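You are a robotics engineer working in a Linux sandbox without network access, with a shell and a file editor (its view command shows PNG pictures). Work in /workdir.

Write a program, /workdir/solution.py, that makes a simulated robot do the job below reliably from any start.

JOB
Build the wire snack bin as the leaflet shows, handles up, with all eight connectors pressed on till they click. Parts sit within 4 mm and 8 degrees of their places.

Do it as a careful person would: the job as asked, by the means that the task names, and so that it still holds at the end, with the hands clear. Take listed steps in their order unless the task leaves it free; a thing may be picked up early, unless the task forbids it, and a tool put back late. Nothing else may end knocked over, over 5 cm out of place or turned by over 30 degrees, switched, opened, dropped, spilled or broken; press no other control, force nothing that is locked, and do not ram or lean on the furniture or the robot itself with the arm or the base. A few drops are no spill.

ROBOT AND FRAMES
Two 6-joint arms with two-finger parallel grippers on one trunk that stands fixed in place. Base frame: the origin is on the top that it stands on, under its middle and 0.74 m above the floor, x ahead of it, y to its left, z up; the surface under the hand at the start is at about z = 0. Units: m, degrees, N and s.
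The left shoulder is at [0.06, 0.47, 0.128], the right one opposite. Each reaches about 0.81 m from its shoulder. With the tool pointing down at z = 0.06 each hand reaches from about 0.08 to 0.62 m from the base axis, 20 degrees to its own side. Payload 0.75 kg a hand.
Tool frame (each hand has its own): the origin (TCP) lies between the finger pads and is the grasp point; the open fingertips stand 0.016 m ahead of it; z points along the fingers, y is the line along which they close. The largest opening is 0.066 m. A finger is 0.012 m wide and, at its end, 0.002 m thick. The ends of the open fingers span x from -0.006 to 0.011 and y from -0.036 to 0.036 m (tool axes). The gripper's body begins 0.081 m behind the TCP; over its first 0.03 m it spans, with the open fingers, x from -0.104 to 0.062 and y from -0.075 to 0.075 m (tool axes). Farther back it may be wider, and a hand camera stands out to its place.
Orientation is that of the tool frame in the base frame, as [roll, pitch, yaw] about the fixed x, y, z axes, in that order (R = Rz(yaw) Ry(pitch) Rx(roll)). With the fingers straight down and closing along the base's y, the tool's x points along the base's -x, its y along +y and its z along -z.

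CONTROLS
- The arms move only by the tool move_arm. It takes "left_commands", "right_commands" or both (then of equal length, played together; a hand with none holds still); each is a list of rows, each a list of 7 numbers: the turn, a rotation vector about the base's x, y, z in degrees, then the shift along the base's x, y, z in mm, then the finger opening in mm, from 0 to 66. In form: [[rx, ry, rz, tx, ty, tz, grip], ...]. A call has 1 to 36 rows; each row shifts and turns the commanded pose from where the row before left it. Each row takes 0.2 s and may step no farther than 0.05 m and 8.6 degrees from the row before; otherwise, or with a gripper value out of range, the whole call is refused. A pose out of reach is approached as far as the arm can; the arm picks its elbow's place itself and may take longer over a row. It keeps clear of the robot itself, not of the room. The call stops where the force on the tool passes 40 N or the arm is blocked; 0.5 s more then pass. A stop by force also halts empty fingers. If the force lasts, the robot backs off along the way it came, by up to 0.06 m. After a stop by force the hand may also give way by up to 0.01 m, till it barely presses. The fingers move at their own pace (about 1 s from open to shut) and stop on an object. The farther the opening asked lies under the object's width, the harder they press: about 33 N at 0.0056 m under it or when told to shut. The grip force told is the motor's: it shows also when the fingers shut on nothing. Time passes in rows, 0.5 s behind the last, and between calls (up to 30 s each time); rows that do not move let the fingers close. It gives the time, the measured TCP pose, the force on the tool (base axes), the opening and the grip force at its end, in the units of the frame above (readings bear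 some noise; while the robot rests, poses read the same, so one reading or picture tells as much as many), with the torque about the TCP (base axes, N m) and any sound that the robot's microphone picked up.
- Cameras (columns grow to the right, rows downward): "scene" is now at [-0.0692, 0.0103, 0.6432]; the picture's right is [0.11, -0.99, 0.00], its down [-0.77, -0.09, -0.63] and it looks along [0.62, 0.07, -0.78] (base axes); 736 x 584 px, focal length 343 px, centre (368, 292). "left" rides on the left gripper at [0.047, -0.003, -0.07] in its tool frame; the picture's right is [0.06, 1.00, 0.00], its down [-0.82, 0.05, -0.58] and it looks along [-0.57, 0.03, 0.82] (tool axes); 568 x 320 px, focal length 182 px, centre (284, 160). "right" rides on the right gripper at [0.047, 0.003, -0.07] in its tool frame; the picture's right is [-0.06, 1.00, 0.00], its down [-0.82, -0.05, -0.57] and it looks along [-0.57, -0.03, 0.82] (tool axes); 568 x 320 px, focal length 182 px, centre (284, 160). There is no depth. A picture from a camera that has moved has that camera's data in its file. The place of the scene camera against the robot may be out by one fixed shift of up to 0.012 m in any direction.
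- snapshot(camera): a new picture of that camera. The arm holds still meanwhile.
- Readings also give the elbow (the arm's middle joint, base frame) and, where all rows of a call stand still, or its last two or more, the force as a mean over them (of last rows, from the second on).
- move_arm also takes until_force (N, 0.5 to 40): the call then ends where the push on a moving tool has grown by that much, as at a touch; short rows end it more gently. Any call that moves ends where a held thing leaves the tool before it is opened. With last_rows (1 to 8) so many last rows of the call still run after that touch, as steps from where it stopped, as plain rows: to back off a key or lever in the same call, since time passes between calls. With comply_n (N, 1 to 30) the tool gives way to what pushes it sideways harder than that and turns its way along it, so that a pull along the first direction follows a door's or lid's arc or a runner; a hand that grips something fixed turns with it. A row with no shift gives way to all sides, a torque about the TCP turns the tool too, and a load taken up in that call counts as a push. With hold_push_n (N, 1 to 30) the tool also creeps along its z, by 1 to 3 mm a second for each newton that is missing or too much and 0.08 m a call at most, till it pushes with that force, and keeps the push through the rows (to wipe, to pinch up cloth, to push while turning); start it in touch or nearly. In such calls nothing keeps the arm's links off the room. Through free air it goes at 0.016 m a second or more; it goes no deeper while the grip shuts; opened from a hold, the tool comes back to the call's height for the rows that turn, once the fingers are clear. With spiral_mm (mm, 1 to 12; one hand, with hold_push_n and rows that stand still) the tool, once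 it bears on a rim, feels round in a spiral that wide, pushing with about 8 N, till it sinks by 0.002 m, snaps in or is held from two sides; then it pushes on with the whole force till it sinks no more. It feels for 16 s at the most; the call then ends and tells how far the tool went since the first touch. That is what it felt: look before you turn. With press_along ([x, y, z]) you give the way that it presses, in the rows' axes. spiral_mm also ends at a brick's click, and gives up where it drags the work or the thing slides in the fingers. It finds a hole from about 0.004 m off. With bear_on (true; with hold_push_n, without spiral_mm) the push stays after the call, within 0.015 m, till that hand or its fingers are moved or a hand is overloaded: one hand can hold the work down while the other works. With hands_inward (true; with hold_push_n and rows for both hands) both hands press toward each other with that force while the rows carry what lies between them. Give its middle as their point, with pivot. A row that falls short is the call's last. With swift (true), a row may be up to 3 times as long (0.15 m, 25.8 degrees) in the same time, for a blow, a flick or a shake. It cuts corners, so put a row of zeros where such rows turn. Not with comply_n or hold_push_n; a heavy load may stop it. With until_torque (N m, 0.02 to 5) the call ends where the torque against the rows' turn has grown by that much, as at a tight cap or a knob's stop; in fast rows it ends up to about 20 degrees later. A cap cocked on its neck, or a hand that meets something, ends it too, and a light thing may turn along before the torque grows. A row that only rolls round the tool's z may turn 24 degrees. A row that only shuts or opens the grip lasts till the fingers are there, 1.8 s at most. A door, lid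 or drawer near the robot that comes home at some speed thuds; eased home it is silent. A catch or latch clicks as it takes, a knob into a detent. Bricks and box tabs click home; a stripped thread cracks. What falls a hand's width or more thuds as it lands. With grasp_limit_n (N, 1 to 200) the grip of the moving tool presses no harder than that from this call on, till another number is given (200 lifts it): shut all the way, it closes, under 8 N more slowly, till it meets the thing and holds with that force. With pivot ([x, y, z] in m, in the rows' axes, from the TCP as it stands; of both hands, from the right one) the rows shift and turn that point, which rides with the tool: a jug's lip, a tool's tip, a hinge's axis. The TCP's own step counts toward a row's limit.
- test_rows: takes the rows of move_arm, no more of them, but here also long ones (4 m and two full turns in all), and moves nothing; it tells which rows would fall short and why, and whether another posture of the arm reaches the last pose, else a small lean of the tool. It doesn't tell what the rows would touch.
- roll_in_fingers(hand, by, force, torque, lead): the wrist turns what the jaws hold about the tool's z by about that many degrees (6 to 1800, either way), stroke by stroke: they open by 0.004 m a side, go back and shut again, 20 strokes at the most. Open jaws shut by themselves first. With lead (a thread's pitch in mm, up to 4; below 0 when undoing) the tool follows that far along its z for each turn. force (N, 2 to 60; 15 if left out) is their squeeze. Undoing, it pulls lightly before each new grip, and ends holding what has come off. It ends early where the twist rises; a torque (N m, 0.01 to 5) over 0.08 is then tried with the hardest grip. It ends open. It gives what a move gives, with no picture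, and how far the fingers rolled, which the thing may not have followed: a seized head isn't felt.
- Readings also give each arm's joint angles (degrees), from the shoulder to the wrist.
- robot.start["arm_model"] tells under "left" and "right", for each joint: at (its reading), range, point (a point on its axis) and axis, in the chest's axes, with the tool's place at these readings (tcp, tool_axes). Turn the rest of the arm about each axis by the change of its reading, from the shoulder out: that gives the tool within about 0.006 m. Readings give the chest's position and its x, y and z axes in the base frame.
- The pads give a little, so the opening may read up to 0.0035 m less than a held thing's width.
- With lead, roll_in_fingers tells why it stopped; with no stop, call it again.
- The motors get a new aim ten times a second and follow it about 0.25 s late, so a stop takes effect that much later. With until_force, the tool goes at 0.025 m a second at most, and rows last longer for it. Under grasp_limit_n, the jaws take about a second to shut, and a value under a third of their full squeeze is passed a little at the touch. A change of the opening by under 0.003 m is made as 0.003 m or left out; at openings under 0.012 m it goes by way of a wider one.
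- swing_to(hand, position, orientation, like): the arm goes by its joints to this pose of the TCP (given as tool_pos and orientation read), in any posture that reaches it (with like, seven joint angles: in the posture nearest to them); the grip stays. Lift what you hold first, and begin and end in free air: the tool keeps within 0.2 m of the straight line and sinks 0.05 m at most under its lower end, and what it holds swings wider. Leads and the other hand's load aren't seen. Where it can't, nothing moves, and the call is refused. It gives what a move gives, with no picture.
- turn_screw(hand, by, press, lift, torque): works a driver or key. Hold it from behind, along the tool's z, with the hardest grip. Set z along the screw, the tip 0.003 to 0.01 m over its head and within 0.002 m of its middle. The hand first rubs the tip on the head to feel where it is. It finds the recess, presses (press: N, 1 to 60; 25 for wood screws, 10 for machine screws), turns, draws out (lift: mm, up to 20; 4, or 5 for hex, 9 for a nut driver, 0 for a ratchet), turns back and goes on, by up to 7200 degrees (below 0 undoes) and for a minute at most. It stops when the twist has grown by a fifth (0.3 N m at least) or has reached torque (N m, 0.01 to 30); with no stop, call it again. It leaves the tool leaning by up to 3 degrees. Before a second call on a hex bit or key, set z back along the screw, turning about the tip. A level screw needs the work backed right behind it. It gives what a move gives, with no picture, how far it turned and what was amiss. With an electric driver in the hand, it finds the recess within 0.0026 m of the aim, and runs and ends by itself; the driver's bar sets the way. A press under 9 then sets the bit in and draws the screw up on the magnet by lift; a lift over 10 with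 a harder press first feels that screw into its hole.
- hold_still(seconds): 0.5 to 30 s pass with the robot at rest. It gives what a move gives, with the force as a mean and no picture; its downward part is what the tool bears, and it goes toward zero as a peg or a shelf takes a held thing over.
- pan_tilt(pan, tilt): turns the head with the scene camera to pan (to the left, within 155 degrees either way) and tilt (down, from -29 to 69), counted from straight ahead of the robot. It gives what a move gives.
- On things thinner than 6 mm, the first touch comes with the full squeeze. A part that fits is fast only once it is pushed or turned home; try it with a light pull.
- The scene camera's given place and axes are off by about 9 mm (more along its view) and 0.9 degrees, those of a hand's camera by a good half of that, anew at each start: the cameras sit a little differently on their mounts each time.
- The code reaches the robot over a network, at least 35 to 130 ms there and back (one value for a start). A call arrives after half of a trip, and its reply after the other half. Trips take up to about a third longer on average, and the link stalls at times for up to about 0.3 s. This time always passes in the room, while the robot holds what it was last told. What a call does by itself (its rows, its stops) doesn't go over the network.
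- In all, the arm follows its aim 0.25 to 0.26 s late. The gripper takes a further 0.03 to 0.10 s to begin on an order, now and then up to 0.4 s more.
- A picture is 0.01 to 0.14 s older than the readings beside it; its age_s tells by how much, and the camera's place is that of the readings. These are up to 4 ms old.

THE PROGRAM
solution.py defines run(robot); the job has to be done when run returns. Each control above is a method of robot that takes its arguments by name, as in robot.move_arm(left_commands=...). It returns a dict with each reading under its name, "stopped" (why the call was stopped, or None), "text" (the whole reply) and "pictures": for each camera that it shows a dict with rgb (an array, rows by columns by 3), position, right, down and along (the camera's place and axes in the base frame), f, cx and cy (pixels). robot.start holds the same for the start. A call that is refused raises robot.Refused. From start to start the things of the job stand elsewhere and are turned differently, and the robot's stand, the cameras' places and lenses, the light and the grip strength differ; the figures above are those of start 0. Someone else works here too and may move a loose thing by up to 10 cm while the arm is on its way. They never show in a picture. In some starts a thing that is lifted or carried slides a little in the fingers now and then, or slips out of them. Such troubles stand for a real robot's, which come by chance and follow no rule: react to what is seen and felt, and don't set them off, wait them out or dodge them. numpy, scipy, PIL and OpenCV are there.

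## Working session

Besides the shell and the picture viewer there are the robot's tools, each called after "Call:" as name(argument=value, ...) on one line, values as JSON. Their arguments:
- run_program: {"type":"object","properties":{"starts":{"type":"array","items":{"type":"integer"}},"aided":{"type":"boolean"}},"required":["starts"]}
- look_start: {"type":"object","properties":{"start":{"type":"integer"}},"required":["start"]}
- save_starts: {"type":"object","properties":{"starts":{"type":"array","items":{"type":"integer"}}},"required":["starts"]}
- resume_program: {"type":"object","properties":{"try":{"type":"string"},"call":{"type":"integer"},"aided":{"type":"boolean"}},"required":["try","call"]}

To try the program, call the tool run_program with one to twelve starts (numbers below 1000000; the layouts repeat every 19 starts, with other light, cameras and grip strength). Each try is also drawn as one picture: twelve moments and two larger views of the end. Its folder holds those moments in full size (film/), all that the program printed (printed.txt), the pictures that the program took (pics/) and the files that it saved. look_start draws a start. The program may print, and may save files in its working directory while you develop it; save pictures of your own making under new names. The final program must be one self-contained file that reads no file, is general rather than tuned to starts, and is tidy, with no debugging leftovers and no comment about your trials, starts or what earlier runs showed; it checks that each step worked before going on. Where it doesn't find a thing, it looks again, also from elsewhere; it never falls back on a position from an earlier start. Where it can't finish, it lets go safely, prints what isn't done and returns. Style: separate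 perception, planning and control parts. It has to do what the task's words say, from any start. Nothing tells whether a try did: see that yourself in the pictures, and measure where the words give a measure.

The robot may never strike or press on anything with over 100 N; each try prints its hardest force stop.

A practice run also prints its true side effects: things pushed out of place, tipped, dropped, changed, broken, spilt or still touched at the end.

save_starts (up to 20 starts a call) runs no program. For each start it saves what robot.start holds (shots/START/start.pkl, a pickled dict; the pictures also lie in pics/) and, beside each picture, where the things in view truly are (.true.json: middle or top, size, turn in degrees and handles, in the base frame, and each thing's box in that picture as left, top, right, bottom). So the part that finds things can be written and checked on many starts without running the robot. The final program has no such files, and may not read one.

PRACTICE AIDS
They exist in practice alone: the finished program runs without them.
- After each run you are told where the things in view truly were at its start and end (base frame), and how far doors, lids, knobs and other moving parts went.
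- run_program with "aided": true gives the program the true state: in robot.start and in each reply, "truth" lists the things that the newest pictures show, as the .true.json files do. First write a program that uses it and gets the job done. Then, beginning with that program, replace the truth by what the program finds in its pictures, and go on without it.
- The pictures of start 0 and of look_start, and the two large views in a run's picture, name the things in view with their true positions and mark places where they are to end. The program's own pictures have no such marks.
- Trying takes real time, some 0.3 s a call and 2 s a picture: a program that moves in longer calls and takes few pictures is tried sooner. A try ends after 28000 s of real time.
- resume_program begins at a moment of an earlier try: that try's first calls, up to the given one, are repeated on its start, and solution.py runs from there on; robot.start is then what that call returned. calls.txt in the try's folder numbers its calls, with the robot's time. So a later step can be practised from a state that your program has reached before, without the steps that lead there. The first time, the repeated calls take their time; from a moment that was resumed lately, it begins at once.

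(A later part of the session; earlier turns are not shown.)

```bash
cd /workdir && cat src/50_planning.py
```

```text
# ---------------------------------------------------------------------------
# Planning
# ---------------------------------------------------------------------------

PARKED = np.array([0, -10, 85, 0, 100, 0]) * DEG


def block(T, size, rounding=0.0):
    """An obstacle standing on the pose T: a box whose upright edges may be rounded."""
    return T @ shift(z=size[2] / 2), np.array(size) / 2 - [rounding, rounding, 0], rounding


def part_blocks(kind, T):
    if kind.slots:
        return [block(T, (kind.length, kind.length, kind.height), RADIUS)]
    handle = [block(T, (0.07, 2 * WIRE, kind.height + kind.handle))] if kind.handle else []
    return [block(T, (kind.length, 2 * WIRE, kind.height))] + handle


def part_balls(kind, T):
    if kind.slots:
        points, radius = np.array([[0, 0, kind.height / 2]]), RADIUS + 0.004
    else:
        along = np.linspace(-0.5, 0.5, 9) * (kind.length - 0.012)
        points, radius = grid(along, 0, np.linspace(0.006, kind.height - 0.006, 5)), 0.007
        points = np.vstack([points, grid(span(0.026, 0.013), 0, kind.height + kind.handle - 0.006)])
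    return np.c_[place(T, points), np.full(len(points), radius)]


def hand_balls(opening, load=None):
    """The hand, and the part that it holds (posed in the tool frame), as balls."""
    rows = [*both_fingers(FINGER_BALLS, opening), BODY_BALLS + [0, 0, 0, 0.003]]
    return np.vstack(rows + ([part_balls(load.kind, load.pose)] if load else []))


def arm_balls(arm, q, hand):
    """Centres (for each posture) and radii of the balls of a hand and of its arm."""
    _, points, axes = arm.chain(q)
    root, elbow, wrist = np.moveaxis(points[..., 1:4, :], -2, 0)
    links = [elbow + share * (wrist - elbow) for share in (0, 0.2, 0.4, 0.6, 0.8)]
    links += [root + share * (elbow - root) for share in (0.4, 0.7)]
    links.append(wrist - 0.068 * axes[..., 3, :] + arm.housing * axes[..., 4, :])
    return (np.concatenate([place(arm.tool(q), hand[:, :3]), np.stack(links, -2)], -2),
            np.r_[hand[:, 3], np.full(len(links), 0.045)])


@dataclass
class Obstacles:
    blocks: list
    balls: tuple = (np.zeros((0, 3)), np.zeros(0))  # of the other arm
    table: bool = True

    def clearance(self, centres, radii):
        """For each set of balls, how far the nearest is from any obstacle (up to 6 cm)."""
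        least = np.minimum(centres[..., 2] - radii if self.table else np.inf,
                           np.full(centres.shape[:-1], 0.06))
        radii = np.broadcast_to(radii, least.shape)
        for T, half, rounding in self.blocks:
            near = norm(centres - T[:3, 3]) - radii < norm(half) + rounding + 0.06
            out = abs((centres[near] - T[:3, 3]) @ T[:3, :3]) - half
            beside = norm(np.maximum(out[:, :2], 0)) + np.minimum(out[:, :2].max(1), 0) - rounding
            distance = (np.hypot(np.maximum(beside, 0), np.maximum(out[:, 2], 0))
                        + np.minimum(np.maximum(beside, out[:, 2]), 0))
            least[near] = np.minimum(least[near], distance - radii[near])
        if len(self.balls[1]):
            apart = cdist(centres.reshape(-1, 3), self.balls[0]) - self.balls[1]
            least = np.minimum(least, apart.min(1).reshape(least.shape) - radii)
        return least.min(-1)


class Room:
    """What is known of the table. Built parts are posed in the frame of the floor panel."""

    def __init__(self):
        self.floor = self.leaflet = self.tray = self.rack = None
        self.rack_known = False
        self.touched = False  # the bin, since the floor panel was last seen
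        self.loose = []
        self.built = {}

    def fitted(self, kind):
        return [seat[1] for seat in self.built if seat[0] is kind]

    def bare_seats(self):
        """The seats that are still empty, in the leaflet's order."""
        return [(kind, index) for kind, indices in STEPS for index in indices
                if (kind, index) not in self.built]

    def missing(self, kind):
        """How many parts of a kind are neither fitted nor known to lie anywhere."""
        return (sum(seat[0] is kind for seat in self.bare_seats())
                - sum(part.kind is kind for part in self.loose))

    def walls_at(self, corner):
        return [self.built[(LONG, SHORT)[wall % 2], wall] for wall in (corner, (corner - 1) % 4)]

    def free_spots(self):
        """Places in and around the connector tray where a loose connector may stand."""
        spots = grid(np.arange(-0.34, 0.18, 0.003), span(0.26, 0.003), 0) + self.tray[:3, 3]
        spots[:, 2] = TRAY_FLOOR * (abs(place(inv(self.tray), spots)[:, :2]) < np.array(TRAY[:2]) / 2).all(1)
        taken = Obstacles(self.fixtures()[1:2] + self.bin(self.floor)[:1], table=False)
        return spots[taken.clearance(spots[:, None], np.zeros(1)) > 0.01]

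    def fixtures(self):
        board = self.leaflet @ pose(turn(1, -LEAFLET_LEAN), (LEAFLET[0] / 2, 0, 0))
        return [block(board @ shift(x=-0.06), (0.12, LEAFLET[1], LEAFLET[2] / np.cos(LEAFLET_LEAN))),
                block(self.leaflet, (*LEAFLET[:2], 0.01)), block(self.tray, (*TRAY[:2], 0.008)),
                block(self.rack, (*TRAY[:2], 0.022 if self.rack_known else 0.145))]

    def around_bin(self, skip=()):
        return self.fixtures() + [b for part in self.loose if part not in skip
                                  for b in part_blocks(part.kind, part.pose)]

    def bin(self, floor, skip=()):
        blocks = [block(floor, (*2 * (STUDS[0, :2] + RADIUS), DISC_HEIGHT), RADIUS)]
        blocks += [block(floor @ shift(*stud), (0.01, 0.01, STUD_HEIGHT)) for stud in STUDS]
        return blocks + [b for part in self.built.values() if part not in skip
                         for b in part_blocks(part.kind, floor @ part.pose)]

    def blocks(self, skip=()):
        return self.around_bin(skip) + self.bin(self.floor, skip)


def strain(arm, poses, hand, obstacles, least=0.002, roomy=0.012):
    """Joint angles for tool poses, and a cost that grows near obstacles and joint limits."""
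    q, room = arm.joints(poses)
    cost = np.full(room.shape, np.inf)
    reached = room > 3 * DEG
    if reached.any():
        clear = obstacles.clearance(*arm_balls(arm, q[reached], hand))
        cost[reached] = np.where(clear < least, np.inf,
                                 3 * np.clip(1 - clear / roomy, 0, 1) ** 2
                                 + 3 * np.clip(1 - room[reached] / (25 * DEG), 0, 1) ** 2)
    return q, cost


def route(arm, start, goal, hand, obstacles, margin=0.02):
    """Postures to pass through, straight in joint space, or None."""
    ends = obstacles.clearance(*arm_balls(arm, np.array([start, goal]), hand))

    def asides(q):
        raised, room = arm.joints(pose(t=np.outer([0.04, 0.08, 0.14], UP)) @ arm.tool(q), q)
        drawn = q - np.outer([12, 25, 40], [0, DEG, 0, 0, 0, 0])
        return [q, *raised[room > 3 * DEG], *drawn, np.r_[q[0], PARKED[1:]]]

    def stepped(vias):
        legs = [np.linspace(a, b, 2 + int(abs(b - a).max() / (2 * DEG)))
                for a, b in zip([start] + vias, vias + [goal])]
        return np.vstack(legs)

    options = [[a, b] for a, b in product(asides(start), asides(goal))]
    options.sort(key=lambda vias: abs(np.diff([start, *vias, goal], axis=0)).max(1).sum())
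    for vias in options:
        path = stepped(vias)
        centres, radii = arm_balls(arm, path, hand)
        gone = np.r_[0, np.cumsum(norm(np.diff(centres[:, 0], axis=0)))]
        needed = np.minimum(margin, np.minimum(ends[0] + 0.2 * gone,
                                               ends[1] + 0.2 * (gone[-1] - gone)) - 0.002)
        if (obstacles.clearance(centres, radii) >= needed).all():
            return [q for q in vias if q is not start and q is not goal] + [goal]
    return None


def bearing(arm, points):
    out = points - arm.shoulder
    return np.arctan2(out[..., 1], out[..., 0])


def viewpoints(arm, target, distances, rolls):
    """Tool poses whose camera has the target just past the fingertips, and their lines of sight."""
    heading, tilt, roll, distance = grid(bearing(arm, target) + span(90, 15) * DEG,
                                         np.arange(-20, 71, 10) * DEG, rolls, distances).T
    R = pointing(heading, tilt) @ turn(2, roll)
    mount = arm.mount()
    sights = distance[:, None] * (R @ mount[:3, :3] @ np.array([0, -0.29, 0.957]))
    return pose(R, target - sights - R @ mount[:3, 3]), sights


@dataclass
class Wish:
    """From where a picture is best taken."""
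    distances: tuple
    steepness: tuple  # least and most degrees below the level
    rolls: tuple = (0,)
    face: np.ndarray = None  # the normal of a panel that should be seen squarely


def fresh_view(arm, target, wish, hand, obstacles, taken):
    """A posture for a picture of the target that differs from the postures already taken."""
    farthest = max(wish.distances)
    poses, sights = viewpoints(arm, target, [*wish.distances, *farthest + np.array([0.05, 0.1, 0.18])],
                               wish.rolls)
    down = np.arcsin(-sights[:, 2] / norm(sights)) / DEG
    poses, sights, down = (values[down > 15] for values in (poses, sights, down))
    q, cost = strain(arm, poses, hand, obstacles, 0.04, 0.06)
    cost += (0.2 * (abs(q[:, 3]) + abs(q[:, 5])) - 2 * np.sin(down * DEG)
             + 50 * np.maximum(norm(sights) - farthest, 0) + 0.3 * abs(down - down.clip(*wish.steepness)))
    if wish.face is not None:
        cost -= 12 * np.minimum(abs(sights @ wish.face) / norm(sights), 0.65)
    if taken:
        weights = [3, 2, 2, 1, 1, 0.5]
        cost -= 3 * np.minimum(cdist(q * weights, np.array(taken) * weights).min(1), 1.5)
    return q[cost.argmin()] if np.isfinite(cost).any() else None


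def connector_grips(kind, step=7.5):
    """Tool poses in a connector's frame, and how little each is liked."""
    heading, tilt, back = grid(np.arange(0, 360, step) * DEG, np.arange(12, 61, 8) * DEG,
                               [0, 0.005]).T
    grips = (pose(pointing(heading, tilt), (kind.height - 0.009) * UP)
             @ pose(t=np.outer(back, -UP)) @ shift(x=-0.002))
    return grips, abs(tilt / DEG - 18) / 20 + 60 * back + 0.3 * np.sin(2 * heading) ** 2


def twist(q):
    """Pressing with a rolled forearm loads its weakest joint."""
    return 0.5 * abs(np.sin(q[..., 3]))


def plan_connector(arm, parts, seat, room, other):
    """The loose connector to fetch for a seat and the grip on it; None if none works."""
    kind = parts[0].kind
    grips, cost = connector_grips(kind)
    seated = (seat @ kind.turns)[:, None] @ grips
    hand = hand_balls(kind.opening)
    obstacles = Obstacles(room.blocks(), other)
    q, placing = strain(arm, seated, hand_balls(0.042), obstacles, roomy=0.006)
    placing += twist(q) + strain(arm, shift(z=0.035) @ seated, hand, obstacles)[1]
    cost = cost + placing.min(0)
    usable = np.flatnonzero(np.isfinite(cost))
    best, choice = np.inf, None
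    for part in parts if len(usable) else ():
        obstacles = Obstacles(room.blocks([part]), other)
        held = part.pose @ grips[usable]
        total = cost[usable] + sum(share * strain(arm, T, hand, obstacles)[1] for share, T in (
            (1.0, held), (0.3, held @ kind.backed), (0.3, shift(z=0.05) @ held)))
        if total.min() < best:
            best, choice = total.min(), (part, grips[usable[total.argmin()]])
    return choice


def easiest_turn(arm, load, seat, obstacles):
    """Of the turns in which a held part fits a seat, the one that suits the arm; None if none does."""
    q, room = arm.joints(seat @ load.kind.turns @ inv(load.pose))
    clear = obstacles.clearance(*arm_balls(arm, q, hand_balls(load.kind.opening - 0.008)))
    ease = np.minimum(room / (25 * DEG), (clear + 0.003) / 0.012)
    if ease.max() < 0:
        return None
    return load.kind.turns[np.argmax(np.where(ease < 0, -np.inf, np.minimum(ease, 1) - 0.3 * twist(q)))]


def hover_of(kind):
    """In the frame of a seat: where its part waits. A short wall slides in from outside."""
    return shift(0, 0.022 * (kind is SHORT), 0.04)


def panel_grips(kind, alongs, heading, tilts):
    """Tool poses on a panel's top edge, in the panel's frame."""
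    along, tilt = grid(alongs, tilts * DEG).T
    return pose(pointing(heading, tilt), grid(along, 0, kind.height - 0.012))


def placing_grips(kind):
    """The left hand's grips on a panel, and how little each is liked."""
    grips = panel_grips(kind, np.linspace(0, kind.length / 2 - 0.02, 4), np.pi, np.arange(10, 60, 8))
    return grips, 25 * grips[:, 0, 3] + np.maximum(np.pi - lean_of(grips) - 25 * DEG, 0) / (30 * DEG)


@dataclass
class Relay:
    """How a panel gets from the rack into the left hand."""
    part: Part
    station: np.ndarray  # the panel's pose when it changes hands
    grips: dict  # of each hand, in the panel's frame


def panel_strain(arm, panels, grips, obstacles):
    """For each pose of a panel and each grip on it, the cost of coming in and holding it."""
    held, hand = panels[:, None] @ grips, hand_balls(LONG.opening)
    q, cost = strain(arm, held, hand, obstacles, 0.006, 0.03)
    return cost + 0.5 * twist(q) + 0.5 * strain(arm, held @ LONG.backed, hand, obstacles, 0.006, 0.03)[1]


def plan_panel(giver, taker, parts, seat, room):
    """The relay for one of the loose panels, or None."""
    kind = parts[0].kind
    gives = panel_grips(kind, [0.014 - kind.length / 2], 0, np.arange(27.5, 66, 7.5))
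    gives = np.vstack([gives, gives[:3] @ flat(0, 0, np.pi)])  # upside down it leaves more room
    takes, dislike = placing_grips(kind)
    hand, everything = hand_balls(kind.opening), Obstacles(room.blocks())
    hovering = (seat @ hover_of(kind) @ kind.turns)[:, None] @ takes
    placing = (panel_strain(taker, seat @ kind.turns, takes, everything) + dislike
               + 0.5 * strain(taker, hovering, hand, everything)[1])
    picking = np.vstack([panel_strain(giver, part.pose @ kind.turns, gives,
                                      Obstacles(room.blocks([part]))) for part in parts])
    x, y, yaw, z = grid([0.36, 0.42, 0.48], [-0.14, -0.08, -0.02, 0.04, 0.1],
                        np.arange(60, 121, 15) * DEG, [0.17, 0.21]).T
    stations, balls = flat(x, y, yaw, z), part_balls(kind, np.eye(4))
    stations = stations[everything.clearance(place(stations, balls[:, :3]), balls[:, 3]) > 0.025]
    apart = np.array([np.minimum(*(Obstacles([], (place(give, hand[:, :3]), hand[:, 3]), False)
                                   .clearance(place(T, hand[:, :3]), hand[:, 3])
                                   for T in (takes, takes @ kind.backed))) for give in gives])
    total = ((0.5 * panel_strain(giver, stations, gives, everything) + picking.min(0))[:, :, None]
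             + (0.5 * panel_strain(taker, stations, takes, everything) + placing.min(0))[:, None]
             + np.where(apart < 0.015, np.inf, 40 * np.maximum(0.04 - apart, 0)))
    if not np.isfinite(total).any():
        return None
    station, give, take = np.unravel_index(total.argmin(), total.shape)
    part, spin = divmod(picking[:, give].argmin(), 2)
    parts[part].pose = parts[part].pose @ kind.turns[spin]
    return Relay(parts[part], stations[station], {giver.side: gives[give], taker.side: takes[take]})


def centred(kind, held):
    """A part's pose in the tool frame once the pads have pushed it, and laid a panel flat, between them."""
    normal = np.sign(held[1, 1]) * held[:3, 1]
    T = held.copy() if kind.slots else pose(rotation(np.cross(normal, [0, 1, 0]))) @ held
    T[1, 3] = 0
    return T


def stands_in_feet(wall):
    """Whether both lower corners of a wall are down in the slots."""
    corners = place(wall.pose, grid([-0.5, 0.5], 0, 0) * wall.kind.length)
    return corners[:, 2].max() < wall.kind.seat + 0.007


def top_entry(room, corner):
    """Where a top connector best meets two walls as they stand; its centre post has to miss both."""
    seat = seat_of(TOP, corner)
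    entry = seat.copy()
    for wall in room.walls_at(corner):
        outward = -(inv(wall.pose) @ seat @ shift(z=TOP.engaged))[1, 3]
        entry[:2, 3] += wall.pose[:2, 1] * max(outward, 0.5 * outward)
    return entry


def footprint(floors):
    points = np.vstack([np.linspace(STUDS[i - 1], STUDS[i], 7)[1:] for i in range(4)])
    return place(floors, points + 0.005 * UP), np.full(len(points), RADIUS)


def grips_on(kind, coarse=False):
    """The left hand's grips on a part as it sits in the bin, and how little each is liked."""
    if not kind.slots:
        grips, dislike = placing_grips(kind)
        return np.vstack(kind.turns[:, None] @ grips), np.tile(dislike, 2)
    grips, dislike = connector_grips(kind, 45 if coarse else 7.5)
    rows = np.arange(len(grips)).reshape(-1, 7, 2)
    rows = rows[1::2, 1:, 1] if coarse and kind is TOP else rows[:, 1::2, 0] if coarse else rows[..., 0]
    return grips[rows.ravel()], dislike[rows.ravel()]


@cache
def free_grips(kind, index):
    """Those of the coarse grips on a seated part that keep clear of the parts fitted before it."""
    grips, dislike = grips_on(kind, coarse=True)
    room = Room()
    for seat in takewhile(lambda seat: seat[0] is not kind, room.bare_seats()):
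        room.built[seat] = Part(seat[0], seat_of(*seat))
    hand, tools = hand_balls(kind.opening - 0.006), seat_of(kind, index) @ grips
    clear = np.minimum(*(Obstacles(room.bin(np.eye(4))).clearance(place(T, hand[:, :3]), hand[:, 3])
                         for T in (tools, tools @ kind.backed)))
    free = clear > (0.002 if kind.slots else 0.006)
    return grips[free], dislike[free]


def fitting_costs(arm, floors, room, seats):
    """How awkward each seat is for the arm to get at, with the floor panel at each of these poses."""
    leaflet, costs = Obstacles(room.fixtures()[:1]), []
    hand = np.array([[0, 0, -0.1, 0.05], [0, 0, -0.16, 0.043], [0, 0, -0.2, 0.048]])
    for kind, index in seats:
        grips, dislike = free_grips(kind, index)
        tools = (floors @ seat_of(kind, index))[:, None] @ grips
        cost = np.maximum(*(strain(arm, T @ tools, hand, leaflet, roomy=0.025)[1]
                            for T in (np.eye(4), shift(z=0.04))))
        costs.append(np.minimum((cost + dislike).min(1), 8))
    return np.array(costs)


def site_cost(arm, floors, room):
    """How awkward the rest of the job is, above all its next step, at each of these sites."""
    seats = room.bare_seats()
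    costs = fitting_costs(arm, floors, room, seats)
    due = [kind is seats[0][0] for kind, _ in seats]
    return costs.max(0) + 0.2 * costs.sum(0) + costs[due].max(0)


def drag_grip(arm, way, room, other):
    """A fitted part that lies open, and a grip on it that can follow this way."""
    uppers = [part for part in room.built.values() if part.kind is not FOOT]
    around, best, choice = Obstacles(room.around_bin(), other), 6, None
    for part in uppers or room.built.values():
        grips, dislike = grips_on(part.kind)
        hand = hand_balls(part.kind.opening)
        free = Obstacles(room.bin(np.eye(4), [part])[1:]).clearance(
            place(part.pose @ grips, hand[:, :3]), hand[:, 3]) > 0.005
        held = way[::5, None] @ part.pose @ grips
        q, costs = strain(arm, np.concatenate([held, held[[0, -1]] @ part.kind.backed]), hand, around,
                          0.005)
        smooth = abs(np.diff(q[:5], axis=0)).max((0, 2)) < 60 * DEG
        costs = np.where(free & smooth, dislike + costs.max(0), np.inf)
        if costs.min() < best:
            best, choice = costs.min(), (part, grips[costs.argmin()])
    return choice


def clear_way(around, start, move, extent, needed):
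    """Poses of the floor panel along a move (x, y, yaw), or its first part, past all obstacles."""
    share = np.linspace(0, 1, 21)[:, None]
    for shifting, turning, bulge in (1, 1, 0), (2, 0.5, 0), (0.5, 2, 0), (1, 1, 0.16):
        whole, part = (flat(*(start + move * s ** [shifting, shifting, turning]
                              + bulge * s * (1 - s) * [1, -1, 0]).T) for s in (share, extent * share))
        if around.clearance(*footprint(whole)).min() >= needed:
            return part
    return None


def plan_drag(arm, room, other):
    """A fitted part, a grip on it and the floor panel's way to a better site; None if there is none."""
    around = Obstacles(room.around_bin(), table=False)
    x, y, yaw = *room.floor[:2, 3], yaw_of(room.floor)
    moves = grid(span(0.18, 0.009), span(0.216, 0.009), span(105, 7.5) * DEG)
    moves = moves[x + moves[:, 0] > room.leaflet[0, 3] + 0.18]
    floors = flat(*(moves + [x, y, yaw]).T)
    clear = around.clearance(*footprint(floors))
    seats = np.array([seat_of(*seat)[:3, 3] for seat in room.bare_seats()])
    far = norm(place(floors, seats) - arm.shoulder).max(1) + np.where(clear < 0.008, np.inf, 0)
    rows = np.argsort(far)[:min(3300, np.isfinite(far).sum())]
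    rows = np.r_[rows[:200], rows[200:900:3], rows[900::12]]
    moves = moves[rows]
    cost = (site_cost(arm, floors[rows], room) + 40 * np.maximum(0.02 - clear[rows], 0)
            + 0.1 * abs(moves[:, 2]))
    better = np.flatnonzero(cost < site_cost(arm, room.floor[None], room)[0] - 0.5)
    needed = min(0.008, around.clearance(*footprint(room.floor[None]))[0] - 0.002)
    tries = Counter()  # for each turn, so that the search does not dwell on one that cannot be made
    for extent, k in product((1, 0.5), better[np.argsort(cost[better])]):
        if tries[extent, moves[k, 2]] < 4:
            way = clear_way(around, np.array([x, y, yaw]), moves[k], extent, needed)
            tries[extent, moves[k, 2]] += way is not None
            choice = way is not None and drag_grip(arm, way, room, other)
            if choice:
                return *choice, way
    return None
```

```bash
cd /workdir && cat src/45_eyes.py src/33_plan.py src/36_connectors.py src/37_panels.py
```

```text
class Eyes:
    """Takes pictures and keeps the cameras' calibration and the room's model up to date."""

    ROUGH, FINE = leeway(4, 20), leeway([0.7, 0.7, 2], [6, 6, 3])
    STANDING = leeway([0.4, 0.4, 3], [6, 6, 2.5])

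    def __init__(self, robot, hands, room):
        self.robot, self.room = robot, room
        self.hands = {hand.side: hand for hand in hands}
        self.rigs = {"scene": Mast(), **{hand.side: hand.arm for hand in hands}}
        self.calibration = Calibration(self.rigs)

    def snap(self, name):
        picture = self.robot.snapshot(camera=name)["pictures"][name]
        if name in self.hands:
            self.rigs[name].note_mount(self.hands[name].read_pose, camera_pose(picture))
        return self.posed(View(picture, name))

    def posed(self, view):
        """Brings a picture's camera pose and finger mask up to the newest calibration."""
        rig = self.rigs[view.name]
        view.camera, view.hidden = rig.camera(view.told), np.zeros_like(view.hidden)
        if view.name in self.hands:
            hide_fingers(view, view.camera @ inv(rig.mount()), self.hands[view.name].width)
        for name, hand in self.hands.items():
            if name != view.name:
                hide_balls(view, *arm_balls(hand.arm, hand.q, hand_balls(hand.width)))
        return view

    def sight_fingers(self, view):
        mount = self.rigs[view.name].mount()
        found = match_fingers(view, mount, self.hands[view.name].width)
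        if found.share > 0.85 and view.name not in self.calibration.fingers:
            self.calibration.add_fingers(view.name, mount, found)
            self.posed(view)

    def sight_fixtures(self, view):
        """The leaflet and the trays in a scene picture; says whether all are known by now."""
        room = self.room
        for name, found in (
                ("leaflet", find_rectangle(view, (*LEAFLET[:2], 0.002), (0.2, 0), 0.22,
                                           span(40, 4) * DEG, sides=3)),
                ("tray", find_rectangle(view, TRAY, (0.55, 0.38), 0.18, span(88, 4) * DEG)),
                ("rack", find_rectangle(view, TRAY, (0.52, -0.22), 0.18, span(88, 4) * DEG))):
            if found is not None:
                setattr(room, name, found)
        return all(T is not None for T in (room.leaflet, room.tray, room.rack))

    def _like_before(self, T):
        """The panel looks the same after a half turn; its corners keep their numbers."""
        before = self.room.floor
        if before is not None and abs(wrap(yaw_of(T) - yaw_of(before))) > np.pi / 2:
            return T @ flat(0, 0, np.pi)
        return T

    def past_parts(self, view, skip=None):
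        """A copy of a picture in which the held and the built parts, all but one, are masked."""
        room, view = self.room, copy(view)
        for hand in self.hands.values():
            if hand.load and hand.load is not skip:
                hide_part(view, hand.load.kind, hand.tool @ hand.load.pose)
        for part in room.built.values():
            if part is not skip and (skip or part.kind is not FOOT):
                hide_part(view, part.kind, room.floor @ part.pose)
        return view

    def sight_floor(self, whole, rough=False):
        """Finds the floor panel in a picture, near its last place or else farther off."""
        room, feet, view = self.room, self.room.fitted(FOOT), self.past_parts(whole)
        fits = [] if rough else [match_floor(view, room.floor, self.FINE, feet)]
        if rough or fits[0][1].share < 0.75:
            guesses = (seek_floor(view, (0.52, 0.05), 0.25, span(88, 4) * DEG) if view.name == "scene"
                       else seek_floor(view, room.floor[:2, 3], 0.13,
                                       yaw_of(room.floor) + span(45, 3) * DEG))
            for guess in guesses[:2]:
                near_it = match([view], partial(floor_shape, feet=feet, mesh=False), guess,
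                                self.ROUGH if rough else self.FINE, (12, 8, 5, 3, 2))
                fits.append(match_floor(view, self._like_before(near_it.pose), self.FINE, feet))
        found, outline = max(fits, key=lambda fit: fit[0].merit * fit[1].share)
        usual = not rough and found is fits[0][0]
        if found.share < 0.55 or outline.share < (0.58 if usual else 0.7) or outline.count < (28 if usual else 50):
            return False
        floor = self.calibration.add_floor(view.name, view, found, room.touched)
        if floor is None:
            return False
        room.floor, room.touched = floor, False
        self.posed(whole)
        return True

    def sight_connectors(self, views):
        """Lists the loose connectors anew from several pictures of the tray and its surroundings."""
        room, found = self.room, []
        for guess in seek_connectors(views, room.free_spots()):
            kind = connector_kind(views, guess)
            fit = match_connector(views, kind, guess, self.STANDING, enough=0.5)
            if fit and all(norm(gap(fit.pose, p.pose)[3:]) > 1.5 * RADIUS for _, p in found):
                found.append((fit.share, Part(kind, fit.pose)))
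        found.sort(key=lambda entry: -entry[0])
        room.loose = [part for part in room.loose if not part.kind.slots]
        for kind in FOOT, TOP:
            room.loose += [part for _, part in found if part.kind is kind][:4 - len(room.fitted(kind))]

    def sight_connector(self, view, part):
        """Measures a loose connector afresh; says whether it is still where it was."""
        found = match_connector([view], part.kind, part.pose, self.STANDING, 20)
        if found:
            part.pose = levelled(found.pose, found.pose[2, 3])
        return bool(found)

    def sight_held_connector(self, view):
        hand = self.hands[view.name]
        tool = view.camera @ inv(hand.arm.mount())
        level = turn(2, yaw_of(tool))
        prior = leeway([0.7, 1.2, 3], [2.5, 0.5, 2.5], level)
        found = match_connector([view], hand.load.kind, tool @ hand.load.pose, prior, 40, 0.38)
        if found:
            hand.load.pose = inv(tool) @ found.pose
        return bool(found)

    def sight_panels(self, views):
        """Lists the panels in the rack anew."""
        room, found = self.room, seek_panels(views, self.room.rack)
        room.loose = [part for part in room.loose if part.kind.slots]
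        for kind in LONG, SHORT:
            room.loose += [part for part in found if part.kind is kind][:2 - len(room.fitted(kind))]

    def sight_panel(self, views, part):
        """Measures a panel in the rack afresh; says whether it is still where it was."""
        prior = leeway([1, 0.2, 0.5], [0.5, 2, 0.3], part.pose[:3, :3])
        found = match_racked(views, part.kind, part.pose, prior, scatter(part.pose, prior, 8))
        if found.share > 0.55:
            part.pose = found.pose
        return found.share > 0.55

    def sight_held_panel(self, views, hand):
        """Measures how a panel hangs in the fingers, where it may have swung in its own plane."""
        guess = hand.tool @ hand.load.pose
        prior = about(leeway([1.5, 5, 1], [4, 1, 4], guess[:3, :3]), (hand.tool - guess)[:3, 3])
        found = match_panel([self.past_parts(view, hand.load) for view in views], hand.load.kind,
                            guess, prior)
        if found is not None:
            hand.load.pose = inv(hand.tool) @ found
        return found is not None

    def sight_wall(self, views, part):
        """Measures a panel that stands in the feet, in the frame of the floor panel."""
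        guess = self.room.floor @ part.pose
        prior = leeway([2, 2, 1], [2.5, 1.5, 4], guess[:3, :3])
        found = match_panel([self.past_parts(view, part) for view in views], part.kind, guess, prior)
        if found is not None:
            part.pose = inv(self.room.floor) @ found
        return found is not None
class PlanView:
    """A picture laid on a level plane, to seek flat patterns in; its rows run along x."""

    def __init__(self, view, centre, reach, half, z, cell):
        self.steps = span(round(half / cell) * cell, cell)
        steps = span(reach + half, cell)
        self.points = grid(centre[0] + steps, centre[1] + steps, z).reshape(len(steps), -1, 3)
        pixels, depth = view.project(self.points)
        self.seen = view.shows(pixels) & (depth > 0.01)
        self.rgb = sample(view.rgb, pixels) * self.seen[..., None]

    def seek(self, image, pattern, yaws):
        """Where the pattern (inner and outer weights at local points) fits best at each yaw."""
        size, found = len(self.steps), []
        for yaw in yaws:
            local = grid(self.steps, self.steps) @ turn(2, yaw)[:2, :2]
            inner, outer = pattern(local.reshape(size, size, 2))
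            weights = inner / inner.sum() - 1.3 * outer / outer.sum()
            score = cv2.matchTemplate(np.float32(image), np.float32(weights), cv2.TM_CCORR)
            i, j = np.unravel_index(score.argmax(), score.shape)
            found.append((score[i, j], *self.points[i + size // 2, j + size // 2, :2], yaw))
        return [flat(*row[1:]) for row in sorted(found, reverse=True)]


LYING_FLAT = leeway([0.2, 0.2, 5], [15, 15, 1])


def find_rectangle(view, size, centre, reach, yaws, sides=4):
    """A pale tray or plate on the wood; with three sides, the one toward +x may be hidden."""
    half = np.array(size[:2]) / 2
    plan = PlanView(view, centre, reach, norm(half) + 0.03, size[2], 0.005)
    blue = plan.rgb[..., 2] / (plan.rgb[..., 0] + 1)
    wood = np.percentile(blue[plan.seen], 30)
    pale = np.clip((blue - wood) / (0.9 - wood) * 2 - 1, -1, 1) * (plan.rgb[..., 0] > 70)

    def pattern(local):
        out = (abs(local) - half).max(-1)
        counts = (local[..., 0] < 0.5 * half[0]) | (sides == 4)
        return 1.0 * ((out < 0) & (out > -0.025) & counts), 1.0 * ((out > 0) & (out < 0.025) & counts)

    corners = np.c_[half * [[1, 1], [-1, 1], [-1, -1], [1, -1]], np.full(4, size[2])]
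    model = np.vstack([line(corners[i], corners[(i + 1) % 4], ANY_EDGE, step=0.01)
                       for i in range(sides)])
    found = match([view], lambda eye: model, plan.seek(pale, pattern, yaws)[0], LYING_FLAT, (4, 3, 2))
    return levelled(found.pose) if found.share > 0.35 else None
def connector_outline(kind, eye):
    """Line model of a connector's rims and sides, whatever its turn about its axis."""
    edge = DARK_EDGE if kind is FOOT else ANY_EDGE
    out = spokes(48)
    facing = out @ eye > RADIUS
    model = [marks(RADIUS * out[rows] + z * UP, np.cross(UP, out[rows]), out[rows], edge)
             for rows, z in ((facing, 0), (~facing | (kind is TOP), kind.rim))]
    away = norm(eye[:2])
    if away > 1.5 * RADIUS:
        for angle in np.arctan2(eye[1], eye[0]) + np.array([-1, 1]) * np.arccos(RADIUS / away):
            side = turn(2, angle)[:, 0]
            model.append(line(RADIUS * side + 0.003 * UP, RADIUS * side + (kind.rim - 0.003) * UP,
                              edge, side, 0.003))
    return np.vstack(model)


def slot_edges(kind, eye):
    """Line model of the mouths of those slots that face the eye."""
    model = [np.zeros((0, 10))]
    for angle, way in product(np.arange(4) * np.pi / 2, (-1, 1)):
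        out, round_it, _ = turn(2, angle + way * WIRE / RADIUS).T
        sight = eye - RADIUS * out - np.mean(kind.slots) * UP
        if sight @ out > max(0.25 * norm(sight[:2]), 0.12 * norm(sight)):
            a, b = (RADIUS * out + z * UP for z in np.add(kind.slots, [0.002, -0.002]))
            model.append(line(a, b, DARK_EDGE if kind is FOOT else ANY_EDGE, way * round_it, 0.0015))
    return np.vstack(model)


def connector_shape(kind, eye):
    outline = connector_outline(kind, eye)
    notched = (abs(outline[:, :2]).min(1) < 0.0055) & (outline[:, 2] == kind.rim * (kind is FOOT))
    return np.vstack([outline[~notched], slot_edges(kind, eye)])


def slot_yaw(views, kind, T):
    """The turn about its axis that lays a connector's slots best on edges, and how well."""
    yaws, scores = span(45, 2)[1:] * DEG, []
    for yaw in yaws:
        turned, total, count = T @ flat(0, 0, yaw), 0, 4
        for view in views:
            model = slot_edges(kind, (view.eye - T[:3, 3]) @ turned[:3, :3])
            if len(model):
                _, _, weight, seen = follow_marks(view, carried(turned, model), 1.5)
                total, count = total + weight.sum(), count + seen.sum()
        scores.append(total / count)
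    scores = np.array(scores)
    scores = (2 * scores + np.roll(scores, 1) + np.roll(scores, -1)) / 4
    return yaws[scores.argmax()], scores.max() - np.median(scores)


def seek_connectors(views, spots):
    """Those spots where the pictures that show them have the outline of an upright connector."""
    total, seen = np.zeros((2, len(spots))), np.zeros(len(spots))
    for view in views:
        image = cv2.GaussianBlur(np.log(view.rgb + 20), (0, 0), 1.0)
        slopes = [cv2.Sobel(image, cv2.CV_32F, *order) / 8 for order in ((1, 0), (0, 1))]
        rows = np.flatnonzero(view.shows(view.project(spots + 0.016 * UP)[0]))
        seen[rows] += 1
        for (k, kind), out in product(enumerate((FOOT, TOP)), spokes(20)):
            points = spots[rows] + RADIUS * out
            points[:, 2] += kind.rim * ((view.eye - points) @ out < 0)
            pixels = view.project(points)[0]
            along = view.project(points + 0.001 * np.cross(UP, out))[0] - pixels
            along /= norm(along)[:, None] + 1e-9
            du, dv = (sample(slope, pixels) for slope in slopes)
            across = norm(du * along[:, 1:] - dv * along[:, :1])
            lengthwise = norm(du * along[:, :1] + dv * along[:, 1:])
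            total[k, rows] += np.tanh((across - lengthwise) / 0.04) * view.shows(pixels) / 20
    score, found = total.max(0) / (seen + 0.5), []
    while score.max() > 0.2 and len(found) < 20:
        found.append(spots[score.argmax()])
        score[norm(spots - found[-1]) < 1.6 * RADIUS] = 0
    return [flat(x, y, 0, z) for x, y, z in found]


def connector_kind(views, T):
    """A foot is black and a top connector grey, against what lies around it."""
    ratios = []
    for view in views:
        top, around = (view.project(place(T, spokes(16) * radius + z * UP))[0]
                       for radius, z in ((0.011, 0.029), (0.035, 0)))
        if view.shows(top).all():
            ratios.append(np.median(sample(view.grey, top))
                          / np.percentile(sample(view.grey, around), 80))
    return FOOT if ratios and min(ratios) < 0.36 else TOP


def match_connector(views, kind, guess, prior, tries=0, enough=0.6):
    """A connector's pose, or None."""
    found = best_match(views, partial(connector_outline, kind), guess, prior, (5, 3, 2),
                       scatter(guess, prior, tries))
    if found.share < 0.75 * enough:
        return None
    yaw, contrast = slot_yaw(views, kind, found.pose)
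    spin = flat(0, 0, yaw)
    found = match(views, partial(connector_shape, kind), guess @ spin, prior, (2, 2),
                  found.pose @ spin)
    return found if contrast > 0.12 and found.count > 40 * enough and found.share > enough else None
def facing(kind, eye):
    """How squarely a wall panel is seen from these places in its frame: 1 face-on, 0 edge-on."""
    return abs(eye[..., 1]) / norm(eye - kind.height / 2 * UP)


def panel_outline(kind, eye):
    """Line model of a wall panel seen nearly edge-on, when it looks like one dark band."""
    half, top = kind.length / 2 - WIRE, kind.height - WIRE
    corners = np.array([[-half, 0, WIRE], [half, 0, WIRE], [half, 0, top], [-half, 0, top]])
    model = [np.zeros((0, 10))]
    for a, b, side in ((corners[i - 1], corners[i], side) for i in range(4) for side in (-1, 1)):
        out = side * np.cross(b - a, eye - a)
        out /= norm(out) + 1e-12
        if ((corners - eye) @ out / norm(corners - eye) < 0.5 * WIRE / norm(a - eye)).all():
            edge = line(a + WIRE * out, b + WIRE * out, DARK_EDGE, out)
            model.append(edge[(abs(edge[:, 0]) > 0.04) | (edge[:, 2] < 0.05) | (kind.handle == 0)])
    return np.vstack(model)


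def panel_shape(kind, eye, mesh=True):
    """Line model of a wall panel: frame, handle and, if the eye sees its face, mesh."""
    half, top = kind.length / 2 - WIRE, kind.height - WIRE
    if facing(kind, eye) < 0.15:
        return panel_outline(kind, eye)
    model = [line((-half + 0.003, 0, z), (half - 0.003, 0, z), WIRE) for z in (WIRE, top)]
    model += [line((x, 0, 0.005), (x, 0, top - 0.003), WIRE, step=0.004) for x in (-half, half)]
    if kind.handle:
        bar = top + kind.handle
        model += [line((x, 0, top + 0.004), (x, 0, bar - 0.007), WIRE, step=0.003) for x in (-0.03, 0.03)]
        model.append(line((-0.022, 0, bar), (0.022, 0, bar), WIRE, step=0.004))
    if mesh and facing(kind, eye) > 0.35:
        xs, zs = np.linspace(-half, half, 2 * round(half / 0.007) + 1), np.linspace(WIRE, top, 17)
        model.append(marks(grid(xs[2:-1:2], 0, zs[1::2]), UP, 0, 0.0007))
        model.append(marks(grid(xs[1::2], 0, zs[2:-1:2]), (1, 0, 0), 0, 0.0007))
    return np.vstack(model)


def match_panel(views, kind, guess, prior):
    """The pose of a wall panel whose face at least one of the pictures shows, or None."""
    found = match_mesh(views, partial(panel_shape, kind), guess, prior, 0.014 * np.eye(3)[::2])
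    return found.pose if found.share > 0.55 and found.count > 110 else None


def match_racked(views, kind, guess, prior, starts):
    """The best fit of a panel in the rack, where its neighbours' mesh shows through its own."""
    frame = best_match(views, partial(panel_shape, kind, mesh=False), guess, prior, (5, 3, 2), starts)
    found = match(views, partial(panel_shape, kind), guess, prior, (2, 1.5), frame.pose)
    found.share = frame.share
    return found


def seek_panels(views, rack):
    """The panels that stand in the rack's clips, the surest first."""
    fits = []
    for kind, offset in product((LONG, SHORT), span(0.088, 0.008)):
        guess = rack @ shift(0, offset, TRAY_FLOOR)
        prior = leeway([2, 0.4, 1], [3, 5, 2], guess[:3, :3])
        starts = [guess @ pose(turn(0, lean)) for lean in (-2 * DEG, 2 * DEG)]
        fits.append((match_racked(views, kind, guess, prior, starts), kind))
    panels = []
    for found, kind in sorted(fits, key=lambda fit: (0.35 - fit[0].share) * (fit[1].length + 0.12)):
        if found.share > 0.48 and all(norm(gap(found.pose, p.pose)[3:]) > 0.03 for p in panels):
            panels.append(Part(kind, found.pose))
    return panels
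```

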